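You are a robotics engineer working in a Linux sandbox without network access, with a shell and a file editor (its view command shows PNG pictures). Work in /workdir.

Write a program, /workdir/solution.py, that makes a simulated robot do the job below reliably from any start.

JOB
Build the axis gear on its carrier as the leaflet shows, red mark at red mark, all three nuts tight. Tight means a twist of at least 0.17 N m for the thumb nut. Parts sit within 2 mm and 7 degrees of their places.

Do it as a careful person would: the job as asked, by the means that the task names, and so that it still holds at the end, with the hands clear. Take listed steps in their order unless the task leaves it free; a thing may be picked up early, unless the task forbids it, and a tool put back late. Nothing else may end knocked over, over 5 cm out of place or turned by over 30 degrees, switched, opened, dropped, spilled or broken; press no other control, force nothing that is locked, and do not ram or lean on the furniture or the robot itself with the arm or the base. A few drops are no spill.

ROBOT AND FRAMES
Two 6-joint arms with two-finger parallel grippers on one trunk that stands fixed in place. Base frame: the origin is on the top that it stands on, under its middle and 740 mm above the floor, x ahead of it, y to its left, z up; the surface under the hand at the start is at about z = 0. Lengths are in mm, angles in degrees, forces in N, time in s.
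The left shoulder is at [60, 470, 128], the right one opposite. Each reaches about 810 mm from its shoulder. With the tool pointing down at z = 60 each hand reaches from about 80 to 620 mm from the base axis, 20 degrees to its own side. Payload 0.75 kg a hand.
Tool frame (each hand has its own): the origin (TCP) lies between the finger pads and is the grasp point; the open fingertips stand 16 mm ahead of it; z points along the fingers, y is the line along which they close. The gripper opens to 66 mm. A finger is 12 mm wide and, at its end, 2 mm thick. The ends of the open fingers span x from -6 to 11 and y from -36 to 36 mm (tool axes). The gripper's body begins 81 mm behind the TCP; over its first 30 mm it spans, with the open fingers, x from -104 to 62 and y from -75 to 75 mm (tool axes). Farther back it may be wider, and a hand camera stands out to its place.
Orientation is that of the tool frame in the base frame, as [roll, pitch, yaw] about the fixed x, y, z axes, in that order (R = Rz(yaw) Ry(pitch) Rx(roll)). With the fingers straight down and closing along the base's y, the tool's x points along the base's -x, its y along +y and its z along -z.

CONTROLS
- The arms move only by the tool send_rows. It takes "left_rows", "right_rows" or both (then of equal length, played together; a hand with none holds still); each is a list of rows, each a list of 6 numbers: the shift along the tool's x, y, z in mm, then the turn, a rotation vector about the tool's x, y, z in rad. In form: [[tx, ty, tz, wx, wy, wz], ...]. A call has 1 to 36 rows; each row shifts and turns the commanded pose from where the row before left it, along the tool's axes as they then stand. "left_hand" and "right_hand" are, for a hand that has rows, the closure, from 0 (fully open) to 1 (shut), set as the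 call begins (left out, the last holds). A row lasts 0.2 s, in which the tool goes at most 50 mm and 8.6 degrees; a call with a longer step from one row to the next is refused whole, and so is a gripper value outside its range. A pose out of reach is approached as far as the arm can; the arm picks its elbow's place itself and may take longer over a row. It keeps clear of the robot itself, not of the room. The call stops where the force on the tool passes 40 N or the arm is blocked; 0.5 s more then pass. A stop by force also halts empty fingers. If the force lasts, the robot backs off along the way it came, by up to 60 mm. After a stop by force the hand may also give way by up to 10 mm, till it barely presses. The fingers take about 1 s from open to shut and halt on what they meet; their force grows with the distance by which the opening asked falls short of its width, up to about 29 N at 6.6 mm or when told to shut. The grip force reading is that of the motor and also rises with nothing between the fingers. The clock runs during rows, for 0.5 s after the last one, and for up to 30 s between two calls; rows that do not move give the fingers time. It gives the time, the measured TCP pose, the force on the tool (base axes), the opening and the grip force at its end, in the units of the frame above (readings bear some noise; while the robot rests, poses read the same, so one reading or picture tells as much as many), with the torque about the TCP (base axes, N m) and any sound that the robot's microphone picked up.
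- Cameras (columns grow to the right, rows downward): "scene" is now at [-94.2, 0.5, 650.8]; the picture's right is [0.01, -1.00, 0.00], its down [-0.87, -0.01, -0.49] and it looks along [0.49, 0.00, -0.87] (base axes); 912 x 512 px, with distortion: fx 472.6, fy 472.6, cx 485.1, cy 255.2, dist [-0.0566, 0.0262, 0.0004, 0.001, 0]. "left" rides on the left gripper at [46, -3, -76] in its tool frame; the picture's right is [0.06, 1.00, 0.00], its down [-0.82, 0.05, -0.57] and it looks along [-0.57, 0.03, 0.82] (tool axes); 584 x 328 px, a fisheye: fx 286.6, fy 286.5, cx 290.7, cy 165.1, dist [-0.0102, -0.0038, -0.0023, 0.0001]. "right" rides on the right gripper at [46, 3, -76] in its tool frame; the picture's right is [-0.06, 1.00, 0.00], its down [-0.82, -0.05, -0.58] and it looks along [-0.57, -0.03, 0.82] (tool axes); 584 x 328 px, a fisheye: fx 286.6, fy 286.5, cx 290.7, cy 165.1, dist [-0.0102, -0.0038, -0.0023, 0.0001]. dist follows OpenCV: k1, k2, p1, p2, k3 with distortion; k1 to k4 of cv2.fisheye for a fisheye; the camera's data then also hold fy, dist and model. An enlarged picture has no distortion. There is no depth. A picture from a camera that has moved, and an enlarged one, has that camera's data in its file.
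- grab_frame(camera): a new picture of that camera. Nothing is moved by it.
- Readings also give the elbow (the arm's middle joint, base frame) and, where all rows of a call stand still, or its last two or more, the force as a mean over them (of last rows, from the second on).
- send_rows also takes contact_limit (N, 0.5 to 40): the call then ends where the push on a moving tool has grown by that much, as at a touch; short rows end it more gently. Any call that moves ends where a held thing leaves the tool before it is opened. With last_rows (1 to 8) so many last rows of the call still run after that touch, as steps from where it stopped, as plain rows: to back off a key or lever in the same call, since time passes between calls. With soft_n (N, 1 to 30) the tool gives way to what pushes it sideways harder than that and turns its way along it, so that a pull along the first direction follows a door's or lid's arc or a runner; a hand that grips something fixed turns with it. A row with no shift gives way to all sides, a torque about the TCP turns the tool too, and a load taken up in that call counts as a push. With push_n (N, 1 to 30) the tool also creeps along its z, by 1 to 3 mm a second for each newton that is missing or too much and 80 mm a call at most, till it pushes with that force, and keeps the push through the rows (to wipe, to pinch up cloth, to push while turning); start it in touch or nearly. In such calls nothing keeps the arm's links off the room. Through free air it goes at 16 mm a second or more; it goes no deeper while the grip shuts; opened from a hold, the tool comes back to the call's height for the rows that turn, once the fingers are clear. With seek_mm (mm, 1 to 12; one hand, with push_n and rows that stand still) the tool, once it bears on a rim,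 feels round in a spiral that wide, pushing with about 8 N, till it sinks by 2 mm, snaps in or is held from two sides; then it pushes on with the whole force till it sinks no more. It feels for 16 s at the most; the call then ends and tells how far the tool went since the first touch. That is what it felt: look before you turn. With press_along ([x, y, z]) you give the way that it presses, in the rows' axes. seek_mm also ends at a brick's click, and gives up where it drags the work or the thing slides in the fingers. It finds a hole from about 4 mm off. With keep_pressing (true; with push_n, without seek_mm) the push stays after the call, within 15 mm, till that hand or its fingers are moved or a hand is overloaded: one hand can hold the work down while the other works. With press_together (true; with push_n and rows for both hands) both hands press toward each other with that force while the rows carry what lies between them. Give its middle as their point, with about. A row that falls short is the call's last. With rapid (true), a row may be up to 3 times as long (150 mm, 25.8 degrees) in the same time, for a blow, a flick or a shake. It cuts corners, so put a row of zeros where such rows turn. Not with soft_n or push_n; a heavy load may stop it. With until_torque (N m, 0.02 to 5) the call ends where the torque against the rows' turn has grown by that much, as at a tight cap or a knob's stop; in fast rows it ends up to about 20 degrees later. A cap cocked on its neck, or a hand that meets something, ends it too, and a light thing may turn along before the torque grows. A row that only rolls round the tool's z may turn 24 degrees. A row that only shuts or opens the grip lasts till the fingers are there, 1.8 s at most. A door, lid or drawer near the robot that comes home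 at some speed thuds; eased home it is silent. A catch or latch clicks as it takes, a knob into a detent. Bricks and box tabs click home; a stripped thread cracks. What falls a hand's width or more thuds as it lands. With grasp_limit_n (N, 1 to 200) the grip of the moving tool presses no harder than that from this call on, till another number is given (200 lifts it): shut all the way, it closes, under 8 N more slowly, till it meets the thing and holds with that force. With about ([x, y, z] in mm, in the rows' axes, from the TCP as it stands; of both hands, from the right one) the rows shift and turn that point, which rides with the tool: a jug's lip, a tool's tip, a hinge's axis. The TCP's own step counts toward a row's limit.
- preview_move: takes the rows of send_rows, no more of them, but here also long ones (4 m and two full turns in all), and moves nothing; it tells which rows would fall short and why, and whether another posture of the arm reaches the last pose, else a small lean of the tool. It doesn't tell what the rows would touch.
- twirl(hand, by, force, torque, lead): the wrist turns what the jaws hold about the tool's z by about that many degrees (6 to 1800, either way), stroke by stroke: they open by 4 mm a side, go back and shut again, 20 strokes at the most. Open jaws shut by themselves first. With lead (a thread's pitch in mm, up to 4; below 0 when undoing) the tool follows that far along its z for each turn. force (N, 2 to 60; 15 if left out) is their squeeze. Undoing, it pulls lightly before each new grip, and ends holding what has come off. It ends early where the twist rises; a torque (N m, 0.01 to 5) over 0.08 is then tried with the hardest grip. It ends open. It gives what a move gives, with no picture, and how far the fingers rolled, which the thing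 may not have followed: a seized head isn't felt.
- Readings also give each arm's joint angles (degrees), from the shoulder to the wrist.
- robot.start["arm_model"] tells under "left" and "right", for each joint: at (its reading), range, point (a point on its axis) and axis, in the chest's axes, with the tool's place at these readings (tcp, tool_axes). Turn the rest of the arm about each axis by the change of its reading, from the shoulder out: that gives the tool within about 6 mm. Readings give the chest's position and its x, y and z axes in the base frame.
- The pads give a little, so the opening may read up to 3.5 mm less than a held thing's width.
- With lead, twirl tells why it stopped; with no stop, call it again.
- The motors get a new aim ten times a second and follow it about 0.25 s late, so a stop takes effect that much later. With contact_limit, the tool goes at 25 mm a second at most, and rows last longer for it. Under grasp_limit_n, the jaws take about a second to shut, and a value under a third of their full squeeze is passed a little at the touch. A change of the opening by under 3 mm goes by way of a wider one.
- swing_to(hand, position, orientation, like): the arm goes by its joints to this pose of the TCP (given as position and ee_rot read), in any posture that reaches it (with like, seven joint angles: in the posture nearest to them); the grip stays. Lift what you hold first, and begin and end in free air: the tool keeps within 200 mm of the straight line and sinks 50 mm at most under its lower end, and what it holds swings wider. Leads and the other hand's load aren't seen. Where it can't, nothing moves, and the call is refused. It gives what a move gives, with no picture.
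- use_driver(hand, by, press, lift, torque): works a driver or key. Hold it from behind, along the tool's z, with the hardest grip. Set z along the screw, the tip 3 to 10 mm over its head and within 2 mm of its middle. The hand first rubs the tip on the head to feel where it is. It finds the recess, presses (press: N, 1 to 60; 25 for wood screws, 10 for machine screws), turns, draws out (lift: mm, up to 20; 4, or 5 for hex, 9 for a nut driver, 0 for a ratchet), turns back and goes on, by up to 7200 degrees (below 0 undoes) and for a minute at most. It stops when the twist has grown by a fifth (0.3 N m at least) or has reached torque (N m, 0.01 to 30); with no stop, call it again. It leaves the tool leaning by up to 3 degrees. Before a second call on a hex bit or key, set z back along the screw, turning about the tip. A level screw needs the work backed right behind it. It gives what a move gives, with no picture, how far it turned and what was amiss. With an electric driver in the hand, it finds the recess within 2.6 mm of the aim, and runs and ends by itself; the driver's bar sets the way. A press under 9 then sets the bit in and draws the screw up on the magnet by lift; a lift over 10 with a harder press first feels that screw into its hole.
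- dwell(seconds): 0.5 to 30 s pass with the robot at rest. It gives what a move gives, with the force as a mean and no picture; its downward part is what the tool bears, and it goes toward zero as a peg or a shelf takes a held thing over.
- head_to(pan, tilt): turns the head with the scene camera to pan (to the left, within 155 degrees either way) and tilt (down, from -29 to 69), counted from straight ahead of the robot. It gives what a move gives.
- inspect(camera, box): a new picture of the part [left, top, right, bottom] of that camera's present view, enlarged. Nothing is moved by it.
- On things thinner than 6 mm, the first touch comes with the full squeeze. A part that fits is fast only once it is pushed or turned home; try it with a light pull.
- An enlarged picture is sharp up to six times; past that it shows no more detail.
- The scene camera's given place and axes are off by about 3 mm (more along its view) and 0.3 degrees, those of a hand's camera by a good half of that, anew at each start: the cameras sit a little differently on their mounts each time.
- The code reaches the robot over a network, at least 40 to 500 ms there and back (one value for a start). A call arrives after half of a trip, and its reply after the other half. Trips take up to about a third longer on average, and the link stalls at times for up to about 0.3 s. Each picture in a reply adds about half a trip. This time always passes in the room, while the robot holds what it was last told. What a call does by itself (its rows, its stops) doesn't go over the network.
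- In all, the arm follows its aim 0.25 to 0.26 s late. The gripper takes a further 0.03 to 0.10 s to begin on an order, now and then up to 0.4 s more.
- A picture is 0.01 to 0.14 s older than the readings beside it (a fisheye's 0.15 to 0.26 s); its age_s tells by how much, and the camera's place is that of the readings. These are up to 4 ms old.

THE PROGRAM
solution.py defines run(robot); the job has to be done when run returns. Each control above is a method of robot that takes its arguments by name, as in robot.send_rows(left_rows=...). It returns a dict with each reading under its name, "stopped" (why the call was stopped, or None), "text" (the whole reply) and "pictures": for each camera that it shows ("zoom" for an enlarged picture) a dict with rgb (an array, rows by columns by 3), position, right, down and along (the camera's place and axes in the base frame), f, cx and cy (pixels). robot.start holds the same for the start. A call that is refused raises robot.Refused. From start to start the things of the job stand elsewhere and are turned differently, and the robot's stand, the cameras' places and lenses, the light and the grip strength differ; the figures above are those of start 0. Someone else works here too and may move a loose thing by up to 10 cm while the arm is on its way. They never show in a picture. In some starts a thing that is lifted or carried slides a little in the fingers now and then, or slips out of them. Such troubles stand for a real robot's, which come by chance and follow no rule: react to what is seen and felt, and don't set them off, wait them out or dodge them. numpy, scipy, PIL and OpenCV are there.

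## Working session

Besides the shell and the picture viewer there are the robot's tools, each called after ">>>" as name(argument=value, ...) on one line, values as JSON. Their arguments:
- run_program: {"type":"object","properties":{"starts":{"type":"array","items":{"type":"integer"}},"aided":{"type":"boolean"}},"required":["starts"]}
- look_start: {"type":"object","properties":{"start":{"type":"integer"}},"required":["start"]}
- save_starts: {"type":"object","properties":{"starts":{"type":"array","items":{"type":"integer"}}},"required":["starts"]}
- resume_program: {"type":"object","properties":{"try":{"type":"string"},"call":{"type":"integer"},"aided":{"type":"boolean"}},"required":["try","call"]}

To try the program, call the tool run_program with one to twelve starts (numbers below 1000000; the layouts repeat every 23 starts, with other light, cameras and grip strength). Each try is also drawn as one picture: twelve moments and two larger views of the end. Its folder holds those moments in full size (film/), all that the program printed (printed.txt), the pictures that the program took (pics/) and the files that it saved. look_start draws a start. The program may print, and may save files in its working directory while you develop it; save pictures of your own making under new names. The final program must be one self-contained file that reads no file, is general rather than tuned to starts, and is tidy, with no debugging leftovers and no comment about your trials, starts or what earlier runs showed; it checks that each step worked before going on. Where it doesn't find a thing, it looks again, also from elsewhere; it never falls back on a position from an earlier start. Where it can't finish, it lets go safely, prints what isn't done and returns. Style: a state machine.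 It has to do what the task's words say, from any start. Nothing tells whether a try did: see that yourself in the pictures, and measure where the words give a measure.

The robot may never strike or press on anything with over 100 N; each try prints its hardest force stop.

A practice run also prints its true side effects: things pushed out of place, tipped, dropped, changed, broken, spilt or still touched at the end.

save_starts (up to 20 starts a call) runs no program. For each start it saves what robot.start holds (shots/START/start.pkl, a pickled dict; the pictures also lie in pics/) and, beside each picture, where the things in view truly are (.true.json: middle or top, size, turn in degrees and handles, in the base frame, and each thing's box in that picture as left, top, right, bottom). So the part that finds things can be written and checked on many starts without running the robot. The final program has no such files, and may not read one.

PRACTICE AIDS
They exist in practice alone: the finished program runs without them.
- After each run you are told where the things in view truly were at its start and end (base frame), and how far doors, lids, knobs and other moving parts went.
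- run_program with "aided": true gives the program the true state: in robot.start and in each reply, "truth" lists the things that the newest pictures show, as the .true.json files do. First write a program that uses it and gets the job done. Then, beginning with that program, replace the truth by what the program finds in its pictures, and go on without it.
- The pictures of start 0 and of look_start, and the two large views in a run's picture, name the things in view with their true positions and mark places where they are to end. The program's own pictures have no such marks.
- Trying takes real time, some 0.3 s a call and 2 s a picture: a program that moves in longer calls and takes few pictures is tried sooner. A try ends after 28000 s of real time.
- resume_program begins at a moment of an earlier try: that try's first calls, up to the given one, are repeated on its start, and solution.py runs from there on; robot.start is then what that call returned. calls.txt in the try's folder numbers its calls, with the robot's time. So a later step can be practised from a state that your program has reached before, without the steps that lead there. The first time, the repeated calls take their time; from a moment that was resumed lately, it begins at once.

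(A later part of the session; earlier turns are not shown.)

```bash
cd /workdir; diff -r dev/src_032 src; ls runs | tail -20; ls runs/033_start207 runs/033_start207/film | head -40
```

```text
diff -r dev/src_032/b_shapes.py src/b_shapes.py
109c109
<     """A round shape that is put in another pose."""
---
>     """A shape that is put in another pose."""
113,115c113,114
<         radius, length = shape.posts[0, 2:]
<         axis = carry(pose, np.outer(np.linspace(0.15, 0.85, 6), UP * length))
<         self.posts = np.c_[axis[:, :2], np.tile([radius, self.points[:, 2].max()], (6, 1))]
---
>         posts = np.vstack([shape.posts * [1, 1, 1, share] for share in np.linspace(0.15, 0.85, 6)])
>         self.posts = np.c_[carry(pose, posts[:, [0, 1, 3]])[:, :2], posts[:, 2], np.full(len(posts), self.points[:, 2].max())]
diff -r dev/src_032/c_parts.py src/c_parts.py
83a84,91
> def wheel_shape():
>     """A cam whose hole may be anywhere."""
>     s = Shape(1.0)
>     s.block(circle(12.8), 0, 9.8)
>     s.post(MIDDLE, 12.8, 10)
>     return s
> 
> 
116c124
< def cover_shape():
---
> def cover_shape(inverted=False):
119a128,129
>     for hole in [circle(7.3)] + [circle(5.0, stud) for stud in STUDS] if inverted else []:
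>         s.edge(hole, 0.3)
170a181,184
> def on_its_head(kind):
>     return frame(UP * kind.height, turn([180, 0, 0]))
> 
> 
188c202,204
< INVERTED_NUT = Fallen('inverted', LYING_NUT, NUT.shape, frame(UP * NUT.height, turn([0, 180, 0])), (8, 12), 0)
---
> INVERTED_NUT = Fallen('inverted', LYING_NUT, NUT.shape, on_its_head(NUT), (8, 12), 0)
> INVERTED_COVER = Fallen('inverted', COVER, cover_shape(True), on_its_head(COVER), (13, 21), 120)
> LYING_CAMS = [Fallen('lying', cam, wheel_shape(), on_its_side(cam), (3, 22), 180) for cam in (GOLD_CAM, BLACK_CAM)]
191c207
< FALLEN = SHINY_RODS + [LYING_NUT, SLANTING_NUT, INVERTED_NUT]
---
> FALLEN = SHINY_RODS + LYING_CAMS + [LYING_NUT, SLANTING_NUT, INVERTED_NUT, INVERTED_COVER]
diff -r dev/src_032/g_plan.py src/g_plan.py
34c34,35
<     Where the fingers would be in the way at the seat, the part is let go that much early.
---
>     Where the fingers would be in the way at the seat, the part is let go that much early. The tool comes down on the
>     first pose of way_in; unturned is what is left undone when the grip rights a fallen part.
42a44,58
>         self.way_in, self.unturned = [self.T], np.eye(4)
> 
> 
> class FlippingGrip(Grip):
>     """A grip across the inverted cover, from a side to the far corner. That barely fits, so the fingers slide in sideways.
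> 
>     The hand cannot turn the cover all the way: it stands it on a corner, tilted so far that it topples the rest.
>     """
> 
>     def __init__(self, yaw, lean):
>         super().__init__(INVERTED_COVER, 63.6, JAW, 10, heading(0) * 9, yaw, lean)
>         ahead = heading(yaw) * (1 if lean >= 0 else -1)
>         self.way_in = [frame(shift) @ self.T for shift in (-17 * ahead - heading(0) * 5, -17 * ahead, MIDDLE)]
>         tilted = frame(UP * 38 - 22 * ahead, turn(110 * np.cross(UP, ahead))) @ frame(-UP * 18)
>         self.unturned = INVERTED_COVER.pose @ tilted
73a90,91
>     **{cam: rod_grips(cam, 25.6, 20, 2.5) for cam in LYING_CAMS},
>     INVERTED_COVER: [FlippingGrip(yaw, lean) for yaw in (90, 270) for lean in LEANS[:7] + STEEP_LEANS[2:]],
158d175
<     rolls = turns(kind) if state is kind else turns(kind.part)
160a178
>         rightings = [state.pose @ turned @ inv(kind.pose) @ grip.unturned for turned in turns(kind.part)]
169c187
<                 poses = [rest.T @ (turned if state is kind else state.pose @ turned @ inv(kind.pose)) for turned in rolls]
---
>                 poses = [rest.T @ turned for turned in (turns(kind) if state is kind else rightings)]
diff -r dev/src_032/h_job.py src/h_job.py
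32c32
<         self.steps = list(STEPS)
---
>         self.steps, self.shortfalls = list(STEPS), []
153,154c153,155
<     def grasp_pose(self):
<         return self.plan.part.T @ self.plan.taking @ self.plan.grip.T
---
>     def way_in(self):
>         """The tool's poses that lead to the grip; it comes down on the first."""
>         return [self.plan.part.T @ self.plan.taking @ T for T in self.plan.grip.way_in]
178c179
<         if kind in FLAT:
---
>         if kind.part in FLAT:
336,337c337,338
<         rise = free_rise(self.grasp_pose(), hand_points(grip.opening), room.posts(), grip.depth + 16)
<         self.travel(arm, raised(self.grasp_pose(), rise))
---
>         first = self.way_in()[0]
>         self.travel(arm, raised(first, free_rise(first, hand_points(grip.opening), room.posts(), grip.depth + 16)))
348,349c349,352
<         rise = free_rise(self.grasp_pose(), hand_points(grip.opening), self.room.posts(), grip.depth + 10)
<         self.settle(self.grasp_pose(), rise, PAD, 2.0)
---
>         first, *rest = self.way_in()
>         self.settle(first, free_rise(first, hand_points(grip.opening), self.room.posts(), grip.depth + 10), PAD, 2.0)
>         if rest:
>             arm.go(arm.path(rest, 4.0))
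444,445c447,449
<         if not self.sits_well(T) or (part.kind is NUT and max(self.twists, default=0) < TIGHT):
<             print(f'trouble: the {part.kind.name} sits badly')
---
>         slack = part.kind is NUT and max(self.twists, default=0) < TIGHT
>         if not self.sits_well(T) or (slack and self.troubles < PATIENCE - 3):
>             print(f'trouble: the {part.kind.name}', 'is not tight enough' if self.sits_well(T) else 'sits badly')
448a453
>         self.shortfalls += ['a thumb nut is seated, but did not read as tight'] * slack
459c464
<         """Stands the part on the table, for the other hand or for a better grip."""
---
>         """Stands the part on the table, for the other hand or for a better grip. A righted flat part must be found anew."""
472c477
<         return self.choose
---
>         return self.survey if plan.rest.kind in FLAT and self.kind in FALLEN else self.choose
514,517c519,520
<     if job.steps:
<         print('not done:', ', '.join(kind.name for kind, _ in job.steps))
<     else:
<         print('done: all parts are seated and the nuts are tight')
---
>     undone = job.shortfalls + [kind.name for kind, _ in job.steps]
>     print('not done: ' + '; '.join(undone) if undone else 'done: all parts are seated and the nuts are tight')
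031_start186
031_start187
031_start188
031_start189
032_start109
032_start122
032_start136
032_start142
032_start159
032_start178
032_start182
032_start183
033_start200
033_start201
033_start202
033_start203
033_start204
033_start205
033_start206
033_start207
runs/033_start207:
calls.txt
film
film.png
pics
printed.txt
solution.py

runs/033_start207/film:
00_0s.png
01_57s.png
02_94s.png
03_137s.png
04_194s.png
05_269s.png
06_367s.png
07_511s.png
08_677s.png
09_753s.png
10_825s.png
11_878s.png
```

```bash
cd /workdir; cat src/a_geometry.py src/b_shapes.py src/c_parts.py
```

```text
"""Builds the axis gear on its carrier in the leaflet's order and tightens the three thumb nuts.

Things are found by laying models of their edges on the pictures: first with the scene camera, then with a hand's
camera, which measures the held part and the assembly in one picture. Lengths are in mm and angles in degrees.

The states of the job (see Job):

    begin -> survey -> calibrate -> search -> choose -> approach -> grasp
    grasp -> bring -> insert -> release -> check -> choose      a part goes to its seat
    insert -> screw <-> tighten -> release                      a thumb nut is run down and tightened
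    grasp -> set_down -> choose                                 a part is stood up, or left for the other hand
    any state -> recover -> survey, set_down or release         after a trouble
    choose -> finish                                            all is done, or a step will not succeed
    any state -> let_go                                         recovering does not succeed either
"""
import contextlib
import functools

import numpy as np
import cv2
from scipy.optimize import least_squares
from scipy.spatial.transform import Rotation

UP = np.array([0.0, 0.0, 1.0])


# ---------------------------------------------------------------- geometry

def turn(vector):
    """Rotation matrix of a rotation vector given in degrees."""
    return cv2.Rodrigues(np.radians(np.asarray(vector, float)))[0]


def turn_of(matrix):
    """Rotation vector, in degrees, of a rotation matrix."""
    return np.degrees(Rotation.from_matrix(matrix[:3, :3]).as_rotvec())


def frame(place=(0, 0, 0), axes=None, yaw=0.0):
    T = np.eye(4)
    T[:3, :3] = turn([0, 0, yaw]) if axes is None else axes
    T[:3, 3] = place
    return T


def inv(T):
    return frame(-T[:3, :3].T @ T[:3, 3], T[:3, :3].T)


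def carry(T, points):
    return np.asarray(points, float) @ T[:3, :3].T + T[:3, 3]


def nudge(T, step):
    """T shifted (mm) and turned (degrees) in its own axes."""
    return T @ frame(step[:3], turn(step[3:]))


def step_between(A, B):
    D = inv(A) @ B
    return np.r_[D[:3, 3], turn_of(D)]


def norm(v):
    return np.linalg.norm(v, axis=-1)


def unit(v):
    v = np.asarray(v, float)
    return v / np.maximum(norm(v), 1e-12)[..., None]


def wrap(angle, period=360.0):
    return (angle + period / 2) % period - period / 2


def heading(angle):
    return np.array([np.cos(np.radians(angle)), np.sin(np.radians(angle)), 0.0])


def bearing(v):
    return float(np.degrees(np.arctan2(v[1], v[0])))


def level(points, z=0.0):
    return np.c_[points[:, :2], np.full(len(points), z)]


def yaw_of(T):
    return bearing([T[0, 0] + T[1, 1], T[1, 0] - T[0, 1]])


def lean_of(T):
    return float(np.degrees(np.arccos(np.clip(T[2, 2], -1, 1))))


class Trouble(Exception):
    """A step did not go as planned."""
# ---------------------------------------------------------------- shapes

def circle(radius, centre=(0, 0), count=96):
    a = (np.arange(count) + 0.5) * 2 * np.pi / count
    return np.c_[np.cos(a), np.sin(a)] * radius + np.asarray(centre)[:2]


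def rectangle(half_x, half_y):
    return np.array([[-1, -1], [1, -1], [1, 1], [-1, 1]], float) * [half_x, half_y]


def dee(radius, flat, centre=(0, 0)):
    outline = circle(radius)
    outline[:, 1] = np.maximum(outline[:, 1], -flat)
    return outline + centre


def resample(outline, spacing, least=16):
    """Evenly spaced points of a closed outline, with their tangents."""
    closed = np.vstack([outline, outline[:1]])
    s = np.r_[0, np.cumsum(norm(np.diff(closed, axis=0)))]
    count = max(least, int(s[-1] / spacing))
    at = (np.arange(count) + 0.5) * s[-1] / count

    def point(t):
        return np.c_[np.interp(t % s[-1], s, closed[:, 0]), np.interp(t % s[-1], s, closed[:, 1])]
    return point(at), unit(point(at + 0.4) - point(at - 0.4))


class Shape:
    """A body made of upright slabs, with the edges that a camera can see on it.

    Its posts (x, y, radius, top) are a coarse stand-in that the hand keeps clear of.
    """
    CELL = 0.25

    def __init__(self, spacing):
        self.spacing = spacing
        self.points, self.tangents, self.posts = np.zeros((0, 3)), np.zeros((0, 3)), np.zeros((0, 4))
        self.walls, self.slabs = [], []

    def edge(self, outline, z):
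        p, t = resample(outline, self.spacing)
        self.points = np.vstack([self.points, np.c_[p, np.full(len(p), z)]])
        self.tangents = np.vstack([self.tangents, np.c_[t, np.zeros(len(p))]])

    def slab(self, outline, z0, z1, holes=()):
        low, high = outline.min(0) - 1, outline.max(0) + 1
        mask = np.zeros(np.ceil((high - low) / self.CELL).astype(int)[::-1] + 1, np.uint8)
        for loop, value in [(outline, 1)] + [(hole, 0) for hole in holes]:
            cv2.fillPoly(mask, [np.round((loop - low) / self.CELL * 16).astype(np.int32)], value, shift=4)
        mask = cv2.erode(mask, cv2.getStructuringElement(cv2.MORPH_ELLIPSE, (5, 5)))
        self.slabs.append((np.r_[low, z0 + 0.3], np.r_[high, z1 - 0.3], mask.astype(bool)))

    def column(self, outline, z0, z1, holes=()):
        """A slab whose outline is seen against what lies behind it."""
        count = max(2, int((z1 - z0) / self.spacing))
        p, t = resample(outline, 0.5, 64)
        self.walls.append((p, np.c_[t[:, 1], -t[:, 0]], z0 + (np.arange(count) + 0.5) * (z1 - z0) / count))
        self.slab(outline, z0, z1, holes)

    def block(self, outline, z0, z1, holes=()):
        """A column with sharp edges."""
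        self.column(outline, z0, z1, holes)
        self.edge(outline, z0)
        for loop in [outline, *holes]:
            self.edge(loop, z1)

    def post(self, places, radius, top):
        for place in np.atleast_2d(places):
            self.posts = np.vstack([self.posts, [place[0], place[1], radius, top]])

    def edges(self, eye):
        """Points and directions of the edges and of the outline as seen from eye."""
        points, tangents = [self.points], [self.tangents]
        for p, n, heights in self.walls:
            facing = ((eye[:2] - p) * n).sum(1) > 0
            for i in np.flatnonzero(facing != np.roll(facing, 1)):
                points.append(np.c_[np.tile((p[i] + p[i - 1]) / 2, (len(heights), 1)), heights])
                tangents.append(np.tile(UP, (len(heights), 1)))
        return np.vstack(points), np.vstack(tangents)

    def top(self, points):
        """How high the body reaches at the places of the points."""
        tops = np.zeros(len(points))
        for low, high, mask in self.slabs:
            cell = np.clip(np.round((points[:, :2] - low[:2]) / self.CELL).astype(int), 0, np.array(mask.shape[::-1]) - 1)
            tops = np.maximum(tops, mask[cell[:, 1], cell[:, 0]] * (high[2] + 0.3))
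        return tops

    def hides(self, points, eye):
        """Which of the points lie behind this body."""
        hidden = np.zeros(len(points), bool)
        ray = eye - points
        ray[np.abs(ray) < 1e-9] = 1e-9
        for low, high, mask in self.slabs:
            a, b = (low - points) / ray, (high - points) / ray
            enter = np.maximum(np.minimum(a, b).max(1), 0)
            leave = np.minimum(np.maximum(a, b).min(1), 1)
            k = np.flatnonzero((enter < leave) & ~hidden)
            if len(k):
                t = enter[k, None] + (leave - enter)[k, None] * np.linspace(0, 1, 16)
                cell = np.round((points[k, None, :2] + t[..., None] * ray[k, None, :2] - low[:2]) / self.CELL).astype(int)
                hidden[k] = mask[cell[..., 1], cell[..., 0]].any(1)
        return hidden


class Tipped:
    """A shape that is put in another pose."""

    def __init__(self, shape, pose):
        self.shape, self.pose, self.points = shape, pose, carry(pose, shape.points)
        posts = np.vstack([shape.posts * [1, 1, 1, share] for share in np.linspace(0.15, 0.85, 6)])
        self.posts = np.c_[carry(pose, posts[:, [0, 1, 3]])[:, :2], posts[:, 2], np.full(len(posts), self.points[:, 2].max())]

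    def edges(self, eye):
        points, tangents = self.shape.edges(carry(inv(self.pose), eye))
        return carry(self.pose, points), tangents @ self.pose[:3, :3].T

    def hides(self, points, eye):
        back = inv(self.pose)
        return self.shape.hides(carry(back, points), carry(back, eye))
# ---------------------------------------------------------------- parts
# Each part's frame lies under its middle and has the base's axes when it is in place; the red marks are at -x.

MIDDLE = np.zeros(3)
STUDS = [heading(a) * 28 for a in (0, 120, 240)]
DISC_HOLES = [heading(a) * 28 for a in range(0, 360, 60)]
PIN_HOLES = [heading(k * 360 / 7 - 90) * 52 for k in range(7)]
THROW = 3.0
SEAT_Z, BOSS_Z, COVER_Z, NUT_Z, SHAFT_Z, STUD_Z = 17.0, 31.2, 65.7, 71.3, 77.0, 81.0


def grid(half_x, half_y, spacing):
    x, y = (np.linspace(-half, half, int(2 * half / spacing) + 2) for half in (half_x, half_y))
    return np.stack(np.meshgrid(x, y), -1).reshape(-1, 2)


def base_shape():
    s = Shape(3.0)
    s.block(rectangle(80, 80), 0, 6)
    s.edge(circle(68), SEAT_Z)
    s.slab(circle(68), 6, SEAT_Z)
    s.edge(circle(41), BOSS_Z - 1.5)
    s.edge(circle(39.5), BOSS_Z)
    s.slab(circle(41), SEAT_Z, BOSS_Z - 1.2)
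    for corner in rectangle(68, 68):
        s.edge(circle(4.15, corner), 9.5)
    s.spacing = 1.5
    for stud in STUDS:
        s.edge(circle(3, stud), STUD_Z)
        s.column(circle(4, stud), BOSS_Z, STUD_Z - 1)
    s.edge(dee(5.9, 4.0), SHAFT_Z)
    s.column(dee(6, 4.1), BOSS_Z, SHAFT_Z)
    s.post(grid(68, 68, 18), 14, 9.5)
    s.post(MIDDLE, 68, SEAT_Z)
    s.post(MIDDLE, 41, BOSS_Z)
    s.post(MIDDLE, 6, SHAFT_Z)
    s.post(STUDS, 4, STUD_Z)
    return s


def tray_shape():
    s = Shape(3.0)
    s.block(rectangle(65, 110), 0, 14.5)
    s.post(grid(54, 99, 16), 13, 14.5)
    return s


def leaflet_shape():
    s = Shape(6.0)
    s.edge(rectangle(148.5, 207.5) + [148.5, 0], 0)
    return s


def ring_shape():
    s = Shape(2.5)
    holes = [circle(6.35, place) for place in PIN_HOLES]
    s.block(circle(67.45), 0, 25, [circle(62.5)])
    s.edge(circle(41.3), 14)
    s.edge(circle(41.3), 0)
    s.slab(circle(64), 0, 14, [circle(41.3)] + holes)
    s.spacing = 1.5
    for hole in holes:
        s.edge(hole, 14)
    s.post(MIDDLE, 67.5, 14)
    s.post(circle(65, count=80), 2.8, 25)
    return s


def hole_shape():
    s = Shape(0.5)
    s.edge(circle(6.35), 14)
    return s


def cam_shape(side):
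    s = Shape(1.0)
    hole = dee(6.4, 4.35, (0, -side * THROW))
    s.block(circle(12.8), 0, 9.8, [hole])
    s.edge(hole, 0)
    s.post(MIDDLE, 12.8, 10)
    return s


def wheel_shape():
    """A cam whose hole may be anywhere."""
    s = Shape(1.0)
    s.block(circle(12.8), 0, 9.8)
    s.post(MIDDLE, 12.8, 10)
    return s


def disc_shape(side):
    t = np.linspace(0, 2 * np.pi, 360, endpoint=False)
    track = 52.8 * np.exp(1j * t) - side * 2.9 * np.exp(7j * t)
    normal = 52.8 * np.exp(1j * t) - 7 * side * 2.9 * np.exp(7j * t)
    outline = track - 7.45 * normal / np.abs(normal)
    s = Shape(2.0)
    s.block(np.c_[outline.real, outline.imag], 0, 10, [circle(13.35)] + [circle(10.4, place) for place in DISC_HOLES])
    s.post(MIDDLE, 43, 10)
    s.post([heading(a + 15 + 15 * side) * 30 for a in range(0, 360, 60)], 18.5, 10)
    return s


def rod_shape(radius, length, chamfer, bore=(), lying=False):
    s = Shape(0.8)
    end = [(radius, chamfer), (radius - chamfer, 0), *bore]
    for r, inward in end:
        s.edge(circle(r), length - inward)
    for r, inward in end if lying else end[:1]:
        s.edge(circle(r), inward + 0.1)
    s.column(circle(radius), chamfer, length - chamfer)
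    s.post(MIDDLE, radius, length)
    return s


def sleeve_shape(lying=False):
    return rod_shape(6.94, 34, 1.0, [(4.95, 0), (4.28, 0.7)], lying)


def pin_shape(lying=False):
    return rod_shape(5.94, 48, 1.5, [], lying)


def cover_shape(inverted=False):
    s = Shape(1.5)
    outline = cv2.convexHull(np.vstack([circle(10.8, stud) for stud in STUDS]).astype(np.float32))[:, 0]
    s.block(outline.astype(float), 0.3, 5.4, [circle(5.0, stud) for stud in STUDS])
    for hole in [circle(7.3)] + [circle(5.0, stud) for stud in STUDS] if inverted else []:
        s.edge(hole, 0.3)
    s.edge(circle(10.4), 21)
    s.edge(circle(7.3), 21)
    s.column(circle(11), 6, 20.3)
    s.post(MIDDLE, 25, 6)
    s.post(STUDS + [0.6 * stud for stud in STUDS], 12, 6)
    s.post(MIDDLE, 11, 21)
    return s


def nut_shape():
    s = Shape(1.0)
    s.block(circle(10.9), 16.4, 27.5)
    s.edge(circle(5.1), 28)
    s.edge(circle(6.95), 0.3)
    s.edge(circle(5.0), 0.3)
    s.column(circle(6.95), 0.3, 16.8)
    s.post(MIDDLE, 11, 28)
    return s


class Kind:
    """A sort of part. Its colour shows on the face (radius, height); it looks the same every period degrees."""

    def __init__(self, name, shape, colour, face, period=0.0):
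        self.name, self.shape, self.colour, self.period = name, shape, colour, period
        self.face = np.c_[circle(face[0], count=12), np.full(12, face[1])]
        self.radius, self.height = norm(shape.points[:, :2]).max(), shape.points[:, 2].max()
        self.body = [(shape, np.eye(4))]
        self.part, self.righted, self.pose = self, self, np.eye(4)
        self.yaws = np.arange(0, period or 1, min(30.0, (200 if self.radius > 30 else 300) / self.radius))

    def sole(self):
        """Points of a flat part on which it can rest."""
        points = level(grid(self.radius, self.radius, self.radius / 12))
        return points[self.shape.top(points) > 0]


class Fallen(Kind):
    """A part that lies on its side or stands on its head; one carry can bring it to the state righted."""

    def __init__(self, state, righted, shape, pose, face, period):
        part = righted.part
        super().__init__(f'{state} {part.name}', Tipped(shape, pose), part.colour, face, period)
        self.part, self.righted, self.pose = part, righted, pose


def on_its_side(kind, slant=0.0):
    return frame([-kind.height / 2, 0, kind.radius - 17 * np.sin(np.radians(slant))], turn([0, 90 - slant, 0]))


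def on_its_head(kind):
    return frame(UP * kind.height, turn([180, 0, 0]))


BASE = Kind('base', base_shape(), 'black', (55, SEAT_Z), 360)
TRAY = Kind('tray', tray_shape(), 'grey', (40, 14.5), 180)
LEAFLET = Kind('leaflet', leaflet_shape(), 'grey', (1, 0), 360)
RING = Kind('ring', ring_shape(), 'grey', (44, 14), 360 / 7)
HOLE = Kind('pin hole', hole_shape(), 'black', (3, 14))
GOLD_CAM = Kind('gold cam', cam_shape(-1), 'gold', (11.3, 9.8), 360)
BLACK_CAM = Kind('black cam', cam_shape(1), 'black', (11.3, 9.8), 360)
BLUE_DISC = Kind('blue disc', disc_shape(-1), 'blue', (15.5, 10), 60)
RED_DISC = Kind('red disc', disc_shape(1), 'red', (15.5, 10), 60)
SLEEVE = Kind('sleeve', sleeve_shape(), 'gold', (5.6, 34))
PIN = Kind('pin', pin_shape(), 'grey', (2.8, 48))
COVER = Kind('cover', cover_shape(), 'green', (9, 21), 120)
NUT = Kind('thumb nut', nut_shape(), 'black', (8, 28))
LYING_SLEEVE = Fallen('lying', SLEEVE, sleeve_shape(True), on_its_side(SLEEVE), (3, 13), 180)
LYING_PIN = Fallen('lying', PIN, pin_shape(True), on_its_side(PIN), (2, 11), 180)
LYING_NUT = Fallen('lying', NUT, NUT.shape, on_its_side(NUT), (3, 17), 360)
SLANTING_NUT = Fallen('slanting', NUT, NUT.shape, on_its_side(NUT, 13.5), (3, 17), 360)
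INVERTED_NUT = Fallen('inverted', LYING_NUT, NUT.shape, on_its_head(NUT), (8, 12), 0)
INVERTED_COVER = Fallen('inverted', COVER, cover_shape(True), on_its_head(COVER), (13, 21), 120)
LYING_CAMS = [Fallen('lying', cam, wheel_shape(), on_its_side(cam), (3, 22), 180) for cam in (GOLD_CAM, BLACK_CAM)]
FLAT = [RING, GOLD_CAM, BLACK_CAM, BLUE_DISC, RED_DISC, COVER]
SHINY_RODS = [LYING_SLEEVE, LYING_PIN]
FALLEN = SHINY_RODS + LYING_CAMS + [LYING_NUT, SLANTING_NUT, INVERTED_NUT, INVERTED_COVER]

# The leaflet's steps: each part with its seat in the base's frame.
STEPS = ([(RING, UP * SEAT_Z),
          (GOLD_CAM, [0, -THROW, BOSS_Z]), (BLUE_DISC, [0, -THROW, BOSS_Z]),
          (BLACK_CAM, [0, THROW, BOSS_Z + 10]), (RED_DISC, [0, THROW, BOSS_Z + 10])]
         + [(SLEEVE, stud + UP * BOSS_Z) for stud in STUDS]
         + [(PIN, hole + UP * SEAT_Z) for hole in PIN_HOLES]
         + [(COVER, UP * COVER_Z)]
         + [(NUT, stud + UP * NUT_Z) for stud in STUDS])
```

```bash
cd /workdir; cat src/g_plan.py
```

```text
# ---------------------------------------------------------------- grips and ways

TIP = FINGER[0, 0]
PAD = np.array([4.5, 0, TIP - 5])
CRUISE = 64.0
BRUSHING = 40.0
TURRET_GUARD, LOAD_GUARD = 129.0, 133.0
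PALM = np.vstack([level(grid(28, 73, 15) + [-2, 0], -69), level(grid(10, 22, 12) + [52, 0], -65),
                  level(grid(35, 45, 18) + [-69, 0], -81), level(resample(rectangle(90, 76) + [-15, 0], 20)[0], -105)]
                 + [level(circle(55, count=16), z) for z in (-150, -200, -240)])


@functools.lru_cache(None)
def hand_points(opening):
    """Points on the outside of the hand, in the tool frame."""
    sections = [finger_section(z, side, opening) for z in (TIP, 10, 4, -3, -10, -18, -27, -36, -46, -57) for side in (-1, 1)]
    return np.vstack([PALM] + sections + [level(resample(section[:, :2], 7, 4)[0], section[0, 2]) for section in sections])


def clearance(points, posts, far=30.0):
    """The least distance of the points from the posts."""
    low, high = points.min(0) - far, points.max(0) + far
    posts = posts[((posts[:, :2] + posts[:, 2:3] > low[:2]) & (posts[:, :2] - posts[:, 2:3] < high[:2])).all(1)
                  & (posts[:, 3] > low[2])]
    points = points[points[:, 2] < posts[:, 3].max(initial=-far) + far]
    beside = norm(points[:, None, :2] - posts[:, :2]) - posts[:, 2]
    above = points[:, 2:] - posts[:, 3]
    return np.where((beside > 0) & (above > 0), np.hypot(beside, above), np.maximum(beside, above)).min(initial=far)


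class Grip:
    """A way to hold a part: the tool's pose T in the part's frame, with the fingertips depth below its top.

    Where the fingers would be in the way at the seat, the part is let go that much early. The tool comes down on the
    first pose of way_in; unturned is what is left undone when the grip rights a fallen part.
    """

    def __init__(self, kind, width, opening, depth, point=MIDDLE, yaw=0, lean=0, pad=4.5, early=0, weakness=0):
        self.width, self.opening, self.lean, self.depth = width, opening, lean, depth
        self.early, self.weakness = early, weakness
        T = tool_pose(MIDDLE, yaw, lean)
        tips = carry(T, finger_section(TIP, 1, 0))[:, 2].min()
        self.T = frame(np.r_[(point - carry(T, [pad, 0, TIP - depth / 2]))[:2], kind.height - depth - tips], T[:3, :3])
        self.way_in, self.unturned = [self.T], np.eye(4)


class FlippingGrip(Grip):
    """A grip across the inverted cover, from a side to the far corner. That barely fits, so the fingers slide in sideways.

    The hand cannot turn the cover all the way: it stands it on a corner, tilted so far that it topples the rest.
    """

    def __init__(self, yaw, lean):
        super().__init__(INVERTED_COVER, 63.6, JAW, 10, heading(0) * 9, yaw, lean)
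        ahead = heading(yaw) * (1 if lean >= 0 else -1)
        self.way_in = [frame(shift) @ self.T for shift in (-17 * ahead - heading(0) * 5, -17 * ahead, MIDDLE)]
        tilted = frame(UP * 38 - 22 * ahead, turn(110 * np.cross(UP, ahead))) @ frame(-UP * 18)
        self.unturned = INVERTED_COVER.pose @ tilted


def rod_grips(kind, width, depth, along):
    """Grips for a lying rod: steep ones that can stand it up, and others that only move it."""
    return ([Grip(kind, width, width + 13, depth, heading(0) * along, 180 * (lean > 0), lean) for lean in STEEP_LEANS]
            + [Grip(kind, width, width + 8, depth - 2, heading(0) * x, yaw, lean)
               for x in {0, along * 1.8} for yaw in (0, 180) for lean in LEANS[:7]]
            + [Grip(kind, kind.part.height, kind.part.height + 10, depth - 1, MIDDLE, yaw, lean)
               for yaw in (90, 270) for lean in LEANS[:7]])


LEANS = (0, -10, 10, -20, 20, -30, 30, -40, 40)
STEEP_LEANS = (-25, -33, -41, 42, 50)
GRIPS = {
    RING: [Grip(RING, 26.1, 36, 19, heading(a) * 54.4, a + side, lean, early=10)
           for a in range(5, 360, 10) for side in (-90, 90) for lean in LEANS[:3]]
    + [Grip(RING, 5, 14, 10, heading(a) * 65, a + side, lean, weakness=30)
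       for a in range(0, 360, 30) for side in (-90, 90) for lean in LEANS[:5]],
    SLEEVE: [Grip(SLEEVE, 13.9, 25, 14, lean=lean, pad=4) for lean in LEANS],
    PIN: [Grip(PIN, 11.9, 23, 15, lean=lean, pad=4) for lean in LEANS],
    COVER: [Grip(COVER, 22, 34, 12, yaw=yaw, lean=lean) for yaw in range(0, 120, 20) for lean in LEANS],
    NUT: [Grip(NUT, 21.8, 33, 10, lean=lean, pad=4) for lean in LEANS],
    **{cam: [Grip(cam, 25.6, 37, 7.5, yaw=yaw, lean=lean) for yaw in range(0, 360, 30) for lean in LEANS]
       for cam in (GOLD_CAM, BLACK_CAM)},
    **{disc: [Grip(disc, 31, 42, 7.5, heading(0) * 14, yaw, lean) for yaw in (0, 180) for lean in LEANS[:7]]
       + [Grip(disc, 9, 18, 7.5, heading(30) * 24.2, 30, lean, weakness=12) for lean in LEANS]
       for disc in (BLUE_DISC, RED_DISC)},
    LYING_SLEEVE: rod_grips(LYING_SLEEVE, 13.9, 12, 6),
    LYING_PIN: rod_grips(LYING_PIN, 11.9, 10.5, 9),
    LYING_NUT: rod_grips(LYING_NUT, 21.8, 18, 8),
    SLANTING_NUT: rod_grips(SLANTING_NUT, 21.8, 19, 7.5),
    **{cam: rod_grips(cam, 25.6, 20, 2.5) for cam in LYING_CAMS},
    INVERTED_COVER: [FlippingGrip(yaw, lean) for yaw in (90, 270) for lean in LEANS[:7] + STEEP_LEANS[2:]],
    INVERTED_NUT: [Grip(INVERTED_NUT, 13.9, 30, 13, lean=lean) for lean in STEEP_LEANS + LEANS[:3]]}

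# Heights over the base of a part's underside: where it first meets something, and where it is let go.
ENTRY = {RING: BOSS_Z + 1.3, GOLD_CAM: SHAFT_Z, BLACK_CAM: SHAFT_Z, BLUE_DISC: BOSS_Z + 10, RED_DISC: BOSS_Z + 20,
         SLEEVE: STUD_Z, PIN: BOSS_Z + 20, COVER: STUD_Z, NUT: STUD_Z}
LET_GO = {RING: SEAT_Z, GOLD_CAM: 59, BLACK_CAM: 59, BLUE_DISC: BOSS_Z, RED_DISC: BOSS_Z + 10,
          SLEEVE: BOSS_Z + 5, PIN: SEAT_Z + 6, COVER: COVER_Z, NUT: STUD_Z - 4}


def turns(kind):
    """The turns about its axis that leave a part the same."""
    return [frame(yaw=a) for a in np.arange(0, 360, 360 if kind is RING else kind.period or 15)]


def awkwardness(arm, T, opening, posts, top, wanted):
    """What speaks against bringing the tool down to T from the height top: infinite if it cannot be done."""
    if abs(T[2, 1]) > 0.2 or T[2, 2] > -0.3:
        return np.inf
    q, above = arm.joints_for(T), arm.joints_for(raised(T, max(top - T[2, 3], 40)))
    if q is None or above is None or abs(q[5]) > 158:
        return np.inf
    room, palm = clearance(carry(T, hand_points(opening)), posts), carry(T, PALM)[:, 2].min() - 4
    turret = norm(arm.forward(q)[:2, 3] - arm.shoulder[:2]) - TURRET_GUARD
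    if room < -3 or palm < 1 or turret < 0:
        return np.inf
    pole = norm(np.linspace(arm.shoulder, carry(T, -HAND_LENGTH * UP), 30)[:, :2]).min()
    cramp = 16 * max(0, 1 - min(room, palm) / wanted) ** 2 + BRUSHING * (room < 1)
    cramp += (max(0, 100 - pole) / 8) ** 2 + (max(0, 12 - turret) / 3) ** 2
    strikes = sum(norm(P[:2, 3] - T[:2, 3]) < 20 and norm(step_between(P, T)[3:]) < 22 for P in arm.mishaps)
    return cramp + 10 * strikes ** 2 + (max(0, 55 - above[2]) / 15) ** 2 + (q[3] / 25) ** 2 + (q[5] / 200) ** 2


class Plan:
    """One carry of a part: by which arm and grip, with which turn of it, and to which pose.

    A relay ends on the table, where the part is then the thing rest.
    """

    def __init__(self, arm, part, grip, taking, goal, cost, rest=None):
        self.arm, self.part, self.grip, self.taking = arm, part, grip, taking
        self.goal, self.cost, self.rest = goal, cost, rest


def cheapest(plans):
    return min((plan for plan in plans if plan and plan.cost < np.inf), key=lambda plan: plan.cost, default=None)


def best_pose(arm, grip, poses, opening, posts, top, wanted):
    """The least awkward of the part's poses for that grip, with its cost."""
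    return min(((awkwardness(arm, T @ grip.T, opening, posts, top, wanted), T) for T in poses), key=lambda option: option[0])


def pickups(room, arms, part):
    """Every arm and grip that can take the part, with the cost and the turn, the cheapest first."""
    posts, found = room.posts(part), []
    poses = [part.T @ turned for turned in turns(part.kind)]
    for arm in arms:
        for grip in GRIPS[part.kind]:
            cost, T = best_pose(arm, grip, poses, grip.opening, posts, part.place[2] + 70, 8)
            if cost < np.inf:
                found.append((cost + grip.weakness + (grip.lean / 20) ** 2, arm, grip, inv(part.T) @ T))
    return sorted(found, key=lambda way: way[0])


def plan_fitting(room, part, seat, ways):
    """The best carry of the part straight to its seat, or None."""
    kind, posts, plans = part.kind, room.posts(part), []
    poses = [raised(seat, LET_GO[kind] - seat[2, 3]) @ turned for turned in turns(kind)]
    for cost, arm, grip, taking in ways:
        if not (kind is NUT and grip.lean):
            early = [raised(T, grip.early) for T in poses]
            more, T = best_pose(arm, grip, early, grip.width + 5, posts, 105 + grip.T[2, 3], 5)
            reach = norm(seat[:2, 3] - arm.shoulder[:2])
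            more += (grip.lean / 15) ** 2 + (reach / 400) ** 2 + (kind is NUT) * (max(0, reach - 530) / 8) ** 2
            plans.append(Plan(arm, part, grip, taking, raised(T, seat[2, 3] - T[2, 3]), cost + more))
    return cheapest(plans)


def plan_relay(room, arms, part, seat, ways, state):
    """The best carry of the part to a free spot, where it rests in that state and the work can go on; or None."""
    kind, posts = part.kind, room.posts(part)
    fitter = min(arms, key=lambda arm: norm(seat[:3, 3] - arm.shoulder))
    places = level(grid(150, 330, 20) + [270, 0])
    free = np.array([(norm(posts[:, :2] - place[:2]) - posts[:, 2]).min() for place in places]) - state.radius
    plans = []
    for cost, arm, grip, taking in ways[:6]:
        rightings = [state.pose @ turned @ inv(kind.pose) @ grip.unturned for turned in turns(kind.part)]
        reach = np.array([norm(places - other.shoulder) for other in (arm, fitter)])
        strain = ((np.maximum(reach - 430, 0) / 60) ** 2 + (np.maximum(280 - reach, 0) / 12) ** 2).sum(0)
        merit = strain + (np.maximum(45 - free, 0) / 12) ** 2 + np.where(free < 12, np.inf, 0)
        for _ in range(8 if kind in FALLEN else 3):
            k = merit.argmin()
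            outward = bearing(places[k] - arm.shoulder)
            for yaw in range(0, 360 if state is RING else int(state.period), 45) or [0]:
                rest = Thing(state, frame(places[k], yaw=outward + yaw))
                poses = [rest.T @ turned for turned in (turns(kind) if state is kind else rightings)]
                more, T = best_pose(arm, grip, poses, grip.opening, posts, 70, 8)
                more += merit[k] + (state in FALLEN) * (wrap(yaw) / 40) ** 2
                plans.append(Plan(arm, part, grip, taking, T, cost + more, rest))
            merit[norm(places - places[k]) < 50] = np.inf
    done = []
    for plan in sorted((plan for plan in plans if plan.cost < np.inf), key=lambda plan: plan.cost)[:12]:
        with room.moved(part, plan.rest):
            onward = plan_carry(room, arms, plan.rest, seat, detour=state is not kind)
        if onward:
            plan.cost += 4 + onward.cost
            done.append(plan)
        if len(done) == (1 if state in FALLEN else 3):
            break
    return cheapest(done)


def plan_carry(room, arms, part, seat, detour=True):
    """The best next carry of the part, or None. A detour only brings it to a handier place."""
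    kind, ways = part.kind, pickups(room, arms, part)
    if kind in FALLEN:
        plan = plan_relay(room, arms, part, seat, [way for way in ways if way[2].lean in STEEP_LEANS], kind.righted)
    else:
        plan = plan_fitting(room, part, seat, ways)
    if detour and (plan is None or plan.cost > (45 if kind in FALLEN else 14)):
        return cheapest([plan, plan_relay(room, arms, part, seat, ways, kind)])
    return plan


def reachable_height(arm, T, height):
    """T raised to that height, or as near to it as the arm reaches."""
    for rise in np.arange(height - T[2, 3], 0, -10):
        if arm.joints_for(raised(T, rise)) is not None:
            return raised(T, rise)
    return T


def clear_of_pole(T):
    """T, brought forward if it is near the pole of the robot's head."""
    return frame([max(0, np.sqrt(max(0, 170 ** 2 - T[1, 3] ** 2)) - T[0, 3]), 0, 0]) @ T


def clear_of_turret(arm, T, load, points, posts):
    """T, moved outward by the freest way if the points of the load would rise close by the arm's own shoulder."""
    nearest = min(carry(T, load) - arm.shoulder, key=lambda point: norm(point[:2]))
    lack = LOAD_GUARD - norm(nearest[:2])
    shifts = [heading(bearing(nearest) + a) * lack / heading(a)[0] + UP * z for z in (4, 16) for a in (0, -25, 25, -50, 50)]
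    shifts = [shift for shift in shifts if lack > 5 and arm.joints_for(frame(shift) @ T) is not None]
    return frame(max(shifts, default=MIDDLE, key=lambda shift: min(
        clearance(carry(T, points) + shift * share, posts, 9.0) for share in (0.5, 0.75, 1)))) @ T


def route(arm, start, goal, points, posts):
    """Poses that lead the hand, whose outside the points are, up, across and down to the goal."""
    if norm(goal[:2, 3] - start[:2, 3]) < 8 and norm(step_between(start, goal)[3:]) < 8:
        return [goal]
    best = (2.0, None)
    hub = tool_pose([290, -170 * arm.sign, 0], 50 * arm.sign)
    floors = [max(T[2, 3], T[2, 3] + CRUISE - carry(T, points)[:, 2].min()) for T in (start, goal)]
    rises = sorted(((a, b) for a in (0, 25, 50, 90, 140) for b in (0, 25, 50, 90, 140)), key=sum)
    for vias in ([], [hub]):
        for rise in rises:
            first, last = (reachable_height(arm, T, floor + more) for T, floor, more in zip((start, goal), floors, rise))
            poses = [first, clear_of_pole(first), *(raised(T, max(floors) + max(rise)) for T in vias), clear_of_pole(last), last]
            poses = [T for T in poses if arm.joints_for(T) is not None]
            corners, room = [arm.joints_for(T) for T in poses], 14.0
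            for q in (q for a, b in zip(corners, corners[1:]) for q in arm.line(a, b, 25.0)):
                room = min(room, clearance(carry(arm.pose_at(q), points), posts, 14.0) * arm.allows(q))
                if room < best[0] + 1:
                    break
            else:
                best = room, poses + [goal]
                if room >= 13:
                    return best[1]
    if best[1] is None:
        raise Trouble('no free way leads there')
    return best[1]


def free_rise(T, points, posts, least):
    """How far above T the hand is free to sway."""
    low = posts[posts[:, 3] < 150]
    return next(rise for rise in np.arange(least, least + 300, 4) if clearance(carry(raised(T, rise), points), low, 9.0) > 8)
```

```bash
cd /workdir; sed -n 1,270p src/h_job.py
```

```text
# ---------------------------------------------------------------- the job

PATIENCE = 10

# How far from its seat a part may be measured: aside, in height and in turn.
PLAY = {RING: (2, 3, 1.3), GOLD_CAM: (2, 3, 20), BLACK_CAM: (2, 3, 20), BLUE_DISC: (2, 2.5, 3), RED_DISC: (2, 2.5, 3),
        SLEEVE: (2, 3, 180), PIN: (3, 5, 180), COVER: (2, 2.5, 6.5), NUT: (2, 1.5, 180)}
LEAD, STROKE = 1.25, 155.0
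SNUG, TIGHT = 0.12, 0.17
NUT_GRIP_Z = NUT_Z + NUT.height - 8 + TIP
LOOKOUTS = level(grid(210, 490, 145) + [310, 0])


def viewpoint(place, distance, yaw, lean):
    """A tool pose from which the hand camera looks at the place."""
    return nudge(tool_pose(place, yaw, lean), [0.5 * distance, 0, -0.866 * distance, 0, 0, 0])


def parking(arm):
    return tool_pose(arm.shoulder + heading(5 * arm.sign) * 300 + UP * 85, 5 * arm.sign)


class Job:
    """The state machine. Each state is a method that returns the next one.

    While a part is in the hand, held is its pose in the tool frame. Seen is the base's pose as the arm at work sees it.
    """

    def __init__(self, robot):
        self.robot, self.room = robot, Room()
        self.arms = [Arm(robot, side) for side in SHOULDERS]
        self.steps, self.shortfalls = list(STEPS), []
        self.plan = self.held = self.seen = None
        self.at_seat, self.troubles, self.rise = False, 0, 0.0
        self.strokes, self.thread, self.twists, self.idle_twists = 0, 0.0, [], [0.09]

    def run(self, state):
        """Goes from state to state; a trouble leads to recover, and too many in one step to let_go."""
        while state:
            try:
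                state = state()
            except (Trouble, self.robot.Refused) as trouble:
                print('trouble:', trouble)
                self.troubles += 1
                state = self.recover if self.troubles < PATIENCE + 4 else self.let_go if state != self.let_go else None

    @property
    def arm(self):
        return self.plan.arm

    @property
    def kind(self):
        return self.plan.part.kind

    @property
    def last_place(self):
        return (self.plan.part if self.plan else self.room.base).place * [1, 1, 0]

    # moving

    def outside(self, arm):
        """Points on the hand and on what it holds."""
        points = hand_points(round(max(arm.width, JAW * (1 - arm.closure)) + 2))
        if self.held is None or arm is not self.arm:
            return points
        part = self.kind.shape.points
        return np.vstack([points, carry(self.held, part[::len(part) // 150 + 1])])

    def travel(self, arm, goal):
        """Takes the hand up, across and down to the goal. A part is eased off its place first."""
        arm.bound, arm.parked = goal, False
        loaded = self.held is not None and arm is self.arm
        here, points, posts = arm.pose_at(arm.aim), self.outside(arm), self.room.posts(self.plan.part if loaded else None)
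        ease = (45 if norm(here[:2, 3] - self.room.base.place[:2]) < 90 else 12) * loaded + 20 * (not arm.on_track)
        starts = [reachable_height(arm, here, here[2, 3] + ease)]
        if loaded and self.kind in FLAT:
            starts.append(clear_of_turret(arm, starts[0], carry(self.held, self.kind.shape.points), points, posts))
        poses = route(arm, starts[-1], goal, points, posts)
        first = arm.path(starts, 8.0) if ease else []
        if not arm.on_track:
            arm.go(first or [arm.aim])
            arm.regain_track()
            first = []
        heavy = loaded and self.kind is RING
        arm.forget(20.0 if heavy else DOUBT)
        arm.go(first + arm.path(poses, 35.0 if heavy else 50.0 if loaded else 70.0, *first[-1:]))

    def park(self, but=None):
        for arm in self.arms:
            if arm is not but and not arm.parked:
                self.travel(arm, parking(arm))
                arm.parked = True

    def settle(self, goal, rise, point, tolerance):
        """Comes down on the goal, and again till the tool's point stops within the tolerance of it or meets something."""
        arm = self.arm
        for _ in range(3):
            arm.go(arm.swoop(goal, rise, max(8.0, rise / 5)))
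            shift = arm.miss(point)
            if shift[2] > 2 and arm.push > 12:
                break
            arm.mend()
            if norm(shift) < tolerance:
                break

    def wind(self, roll, **limit):
        """Turns the nut up to that roll of the wrist, following the thread. Gives the twist beyond the wrist's friction."""
        arm = self.arm
        sink = LEAD * (roll - arm.roll) / 360
        path = [arm.aim] * 3 * (arm.closure < 1) + arm.stroke(roll, sink)
        arm.open_to(0)
        self.thread = max(0.0, self.thread - sink)
        if not arm.follow(path, dragging=False, **limit):
            return SNUG
        if arm.width < self.plan.grip.width / 2:
            raise Trouble('the thumb nut is not between the fingers')
        return arm.twist - np.median(self.idle_twists)

    def rolled_aside(self):
        """Whether the hand has rolled round the knob, as it does once that stands fast."""
        return norm(self.arm.miss(PIVOT)[:2]) > 4.5

    def take_new_grip(self):
        """Opens the hand and rolls it back, hopping over the cover's hub."""
        arm, pivot = self.arm, carry(self.seen, np.r_[self.steps[0][1][:2], NUT_GRIP_Z + self.thread])
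        self.strokes += 1
        if self.strokes > 18:
            raise Trouble('the thumb nut does not come tight')
        arm.open_to(32)
        if not arm.on_track:
            arm.go([arm.aim] + arm.path([raised(arm.pose_at(arm.aim), 16)], 8.0))
            arm.regain_track()
        for attempt in range(4):
            arm.go([arm.aim] + arm.hop(pivot, -STROKE), dragging=False)
            miss = arm.miss(PIVOT)
            if miss[2] < 6 or attempt:
                arm.mend()
            if norm(miss[:2]) < 2.8 and -4 < miss[2] < 3:
                break

    # measuring

    def seat(self):
        """The pose of the present step's seat; the pins' seats go with the ring."""
        kind, place = self.steps[0]
        if kind is PIN:
            return self.room.built[0].T @ frame(place - UP * SEAT_Z)
        return self.room.base.T @ frame(place)

    def on_its_stud(self, part):
        return part.kind is NUT and norm(part.place[:2] - self.seat()[:2, 3]) < 3

    def way_in(self):
        """The tool's poses that lead to the grip; it comes down on the first."""
        return [self.plan.part.T @ self.plan.taking @ T for T in self.plan.grip.way_in]

    def assembly_bodies(self):
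        return [(shape, self.seen @ pose) for shape, pose in self.room.assembly()]

    def measure_assembly(self, view, T):
        """Finds the assembly in a view that also shows the part at T."""
        fit = Fit([view], self.room.assembly(), self.seen, [2, 2, 1.5, 0.4, 0.4, 1], [(self.kind.shape, T)], (2, 1, 0.5, 0.25))
        self.seen = fit.T

    def find(self):
        """Measures the loose part with the hand camera. Tells whether it is there."""
        part, kind = self.plan.part, self.kind
        view = self.arm.look(part.middle, max(kind.radius, kind.height / 2) + 14)
        if kind in SHINY_RODS:
            view.colours = close_colours(view)
            T = streak(view, kind, part.T)
            if T is not None:
                part.T = T
                return True
        shifts = np.vstack([spots(10, 0.8) + UP * z for z in (-3, 0, 3, 7, 10)[:3 + 2 * (part.place[2] > 2)]])
        poses = spun(part.T, (0, -4, 4, -8, 8) if kind.period else [0])
        screens = self.room.screens(part.place, 60, part)
        fit = best_fit(view, kind, poses, shifts, [3, 3, 2, 0.2, 0.2, 6], screens)
        if kind.part in FLAT:
            aslant = Fit([view], kind.body, fit.T, [4, 4, 4, 8, 8, 6], screens, (3, 1.5, 0.7, 0.3, 0.2))
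            fit = aslant if aslant.share > fit.share + 0.08 else fit
        if fit.share > 0.3:
            part.T = fit.T if lean_of(fit.T) > 3 else upright(fit.T)
        if self.on_its_stud(part):
            self.measure_assembly(view, part.T)
            self.thread = (inv(self.seen) @ part.T)[2, 3] - NUT_Z
        return fit.share > 0.3

    def study(self, others):
        """Measures the held part, which may have slid between the pads. Gives the view if the part is seen."""
        arm, kind = self.arm, self.kind
        T = arm.pose @ self.held
        view = arm.look(carry(T, UP * kind.height / 4), max(kind.radius + 12, 52))
        pivot, T = arm.pose @ frame(PAD), arm.pose @ self.held
        poses = [nudge(pivot, [0, 0, 0, roll, pitch, 0]) @ inv(pivot) @ T for pitch in sorted(range(-15, 16, 3), key=abs)
                 for roll in ((0, -2, 2, -4, 4) if kind is RING else [0])]
        slides = np.vstack([spots(12 - 4 * abs(y), 1) + UP * y for y in (-1.5, -0.7, 0, 0.7, 1.5)]) @ arm.pose[:3, [0, 2, 1]].T
        fit = best_fit(view, kind, poses, slides, [2, 2, 2, 3, 3, 4], others, 2.0)
        if fit.share > 0.45:
            arm.off_centre += 0.4 * np.clip(carry(inv(arm.pose) @ fit.T @ self.plan.grip.T, PAD)[1], -2, 2)
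        if fit.share > 0.2:
            self.held = inv(arm.pose) @ fit.T
        return view if fit.share > 0.13 else None

    def take_aim(self):
        """Measures the held part and the assembly in one picture. A pin is aimed by its hole, as the ring may have turned."""
        view = self.study(self.assembly_bodies())
        if view is None:
            raise Trouble(f'the {self.kind.name} is not seen in the hand')
        T = self.arm.pose @ self.held
        self.measure_assembly(view, T)
        if self.kind is PIN:
            seat = self.seen @ inv(self.room.base.T) @ self.seat()
            fit = best_fit(view, HOLE, [seat], spots(3, 1), [1, 1, 0, 0, 0, 0], self.assembly_bodies()[2:] + [(PIN.shape, T)], 8.0)
            if fit.share > 0.45 and fit.count > 18:
                self.seen = fit.T @ inv(seat) @ self.seen

    def over_the_stud(self):
        """Whether the held nut has come down on its stud. If so, thread is how far it has yet to go."""
        self.take_aim()
        off = (inv(self.seen) @ self.arm.pose @ self.held)[:3, 3] - self.steps[0][1]
        self.thread = off[2]
        return norm(off[:2]) < 1.3 and off[2] < STUD_Z - NUT_Z + 0.5

    def tool_for(self, height, aside=MIDDLE):
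        """The tool's pose that holds the part over its seat, with its underside at that height."""
        goal = inv(self.room.base.T) @ self.plan.goal
        goal[2, 3] = height
        T = frame(aside) @ self.seen @ goal
        if not self.kind.period:
            T = T @ frame(yaw=yaw_of(self.plan.grip.T @ self.held))
        return T @ inv(self.held)

    def find_at_seat(self):
        """A list with the pose of the part that was let go on or over its seat; empty if it is not seen there."""
        kind, base = self.kind, self.room.base.T
        view = self.arm.look(carry(self.plan.goal, UP * kind.height), max(kind.radius + 12, 52))
        seat = inv(base) @ self.plan.goal
        self.measure_assembly(view, self.seen @ seat)
        shifts = np.vstack([spots(3, 1) + UP * z for z in range(int(ENTRY[kind] - seat[2, 3]) + 3)])
        poses = spun(self.seen @ seat, (0, -3, 3, -6, 6, -10, 10) if kind.period else [0])
        fit = best_fit(view, kind, poses, shifts, [1, 1, 2, 1, 1, 4], self.assembly_bodies())
        T = fit.T
        if kind is RING:
            marked, plainness = turned_to_mark([view], T)
            T = marked if plainness > 0.3 else T
        return [base @ inv(self.seen) @ T] if fit.share > 0.42 else []

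    def sits_well(self, T):
        off = np.abs(step_between(self.plan.goal, T))
        return (np.array([norm(off[:2]), off[2], off[5]]) < PLAY[self.kind]).all()

    # states

    def begin(self):
        """Moves the arms out of sight and turns the head to the table; another way if the base was not seen."""
        for arm in self.arms[::-1]:
            arm.regain_track()
            arm.go(arm.path([parking(arm)], 70.0))
            arm.parked = True
        self.robot.head_to(pan=(0, 8, -8)[self.troubles % 3], tilt=62)
        return self.survey

    def survey(self):
        """Finds the things on the table with the scene camera."""
        self.park()
        self.robot.dwell(seconds=0.5)
        whole = View(self.robot.grab_frame(camera='scene')['pictures']['scene'])
        boxes = [whole.box(place, 0.17 * norm(place - whole.T[:3, 3]), 1.78) for place in Survey.TILES]
        tiles = [View(self.robot.inspect(camera='scene', box=box)['pictures']['zoom']) for box in boxes]
```

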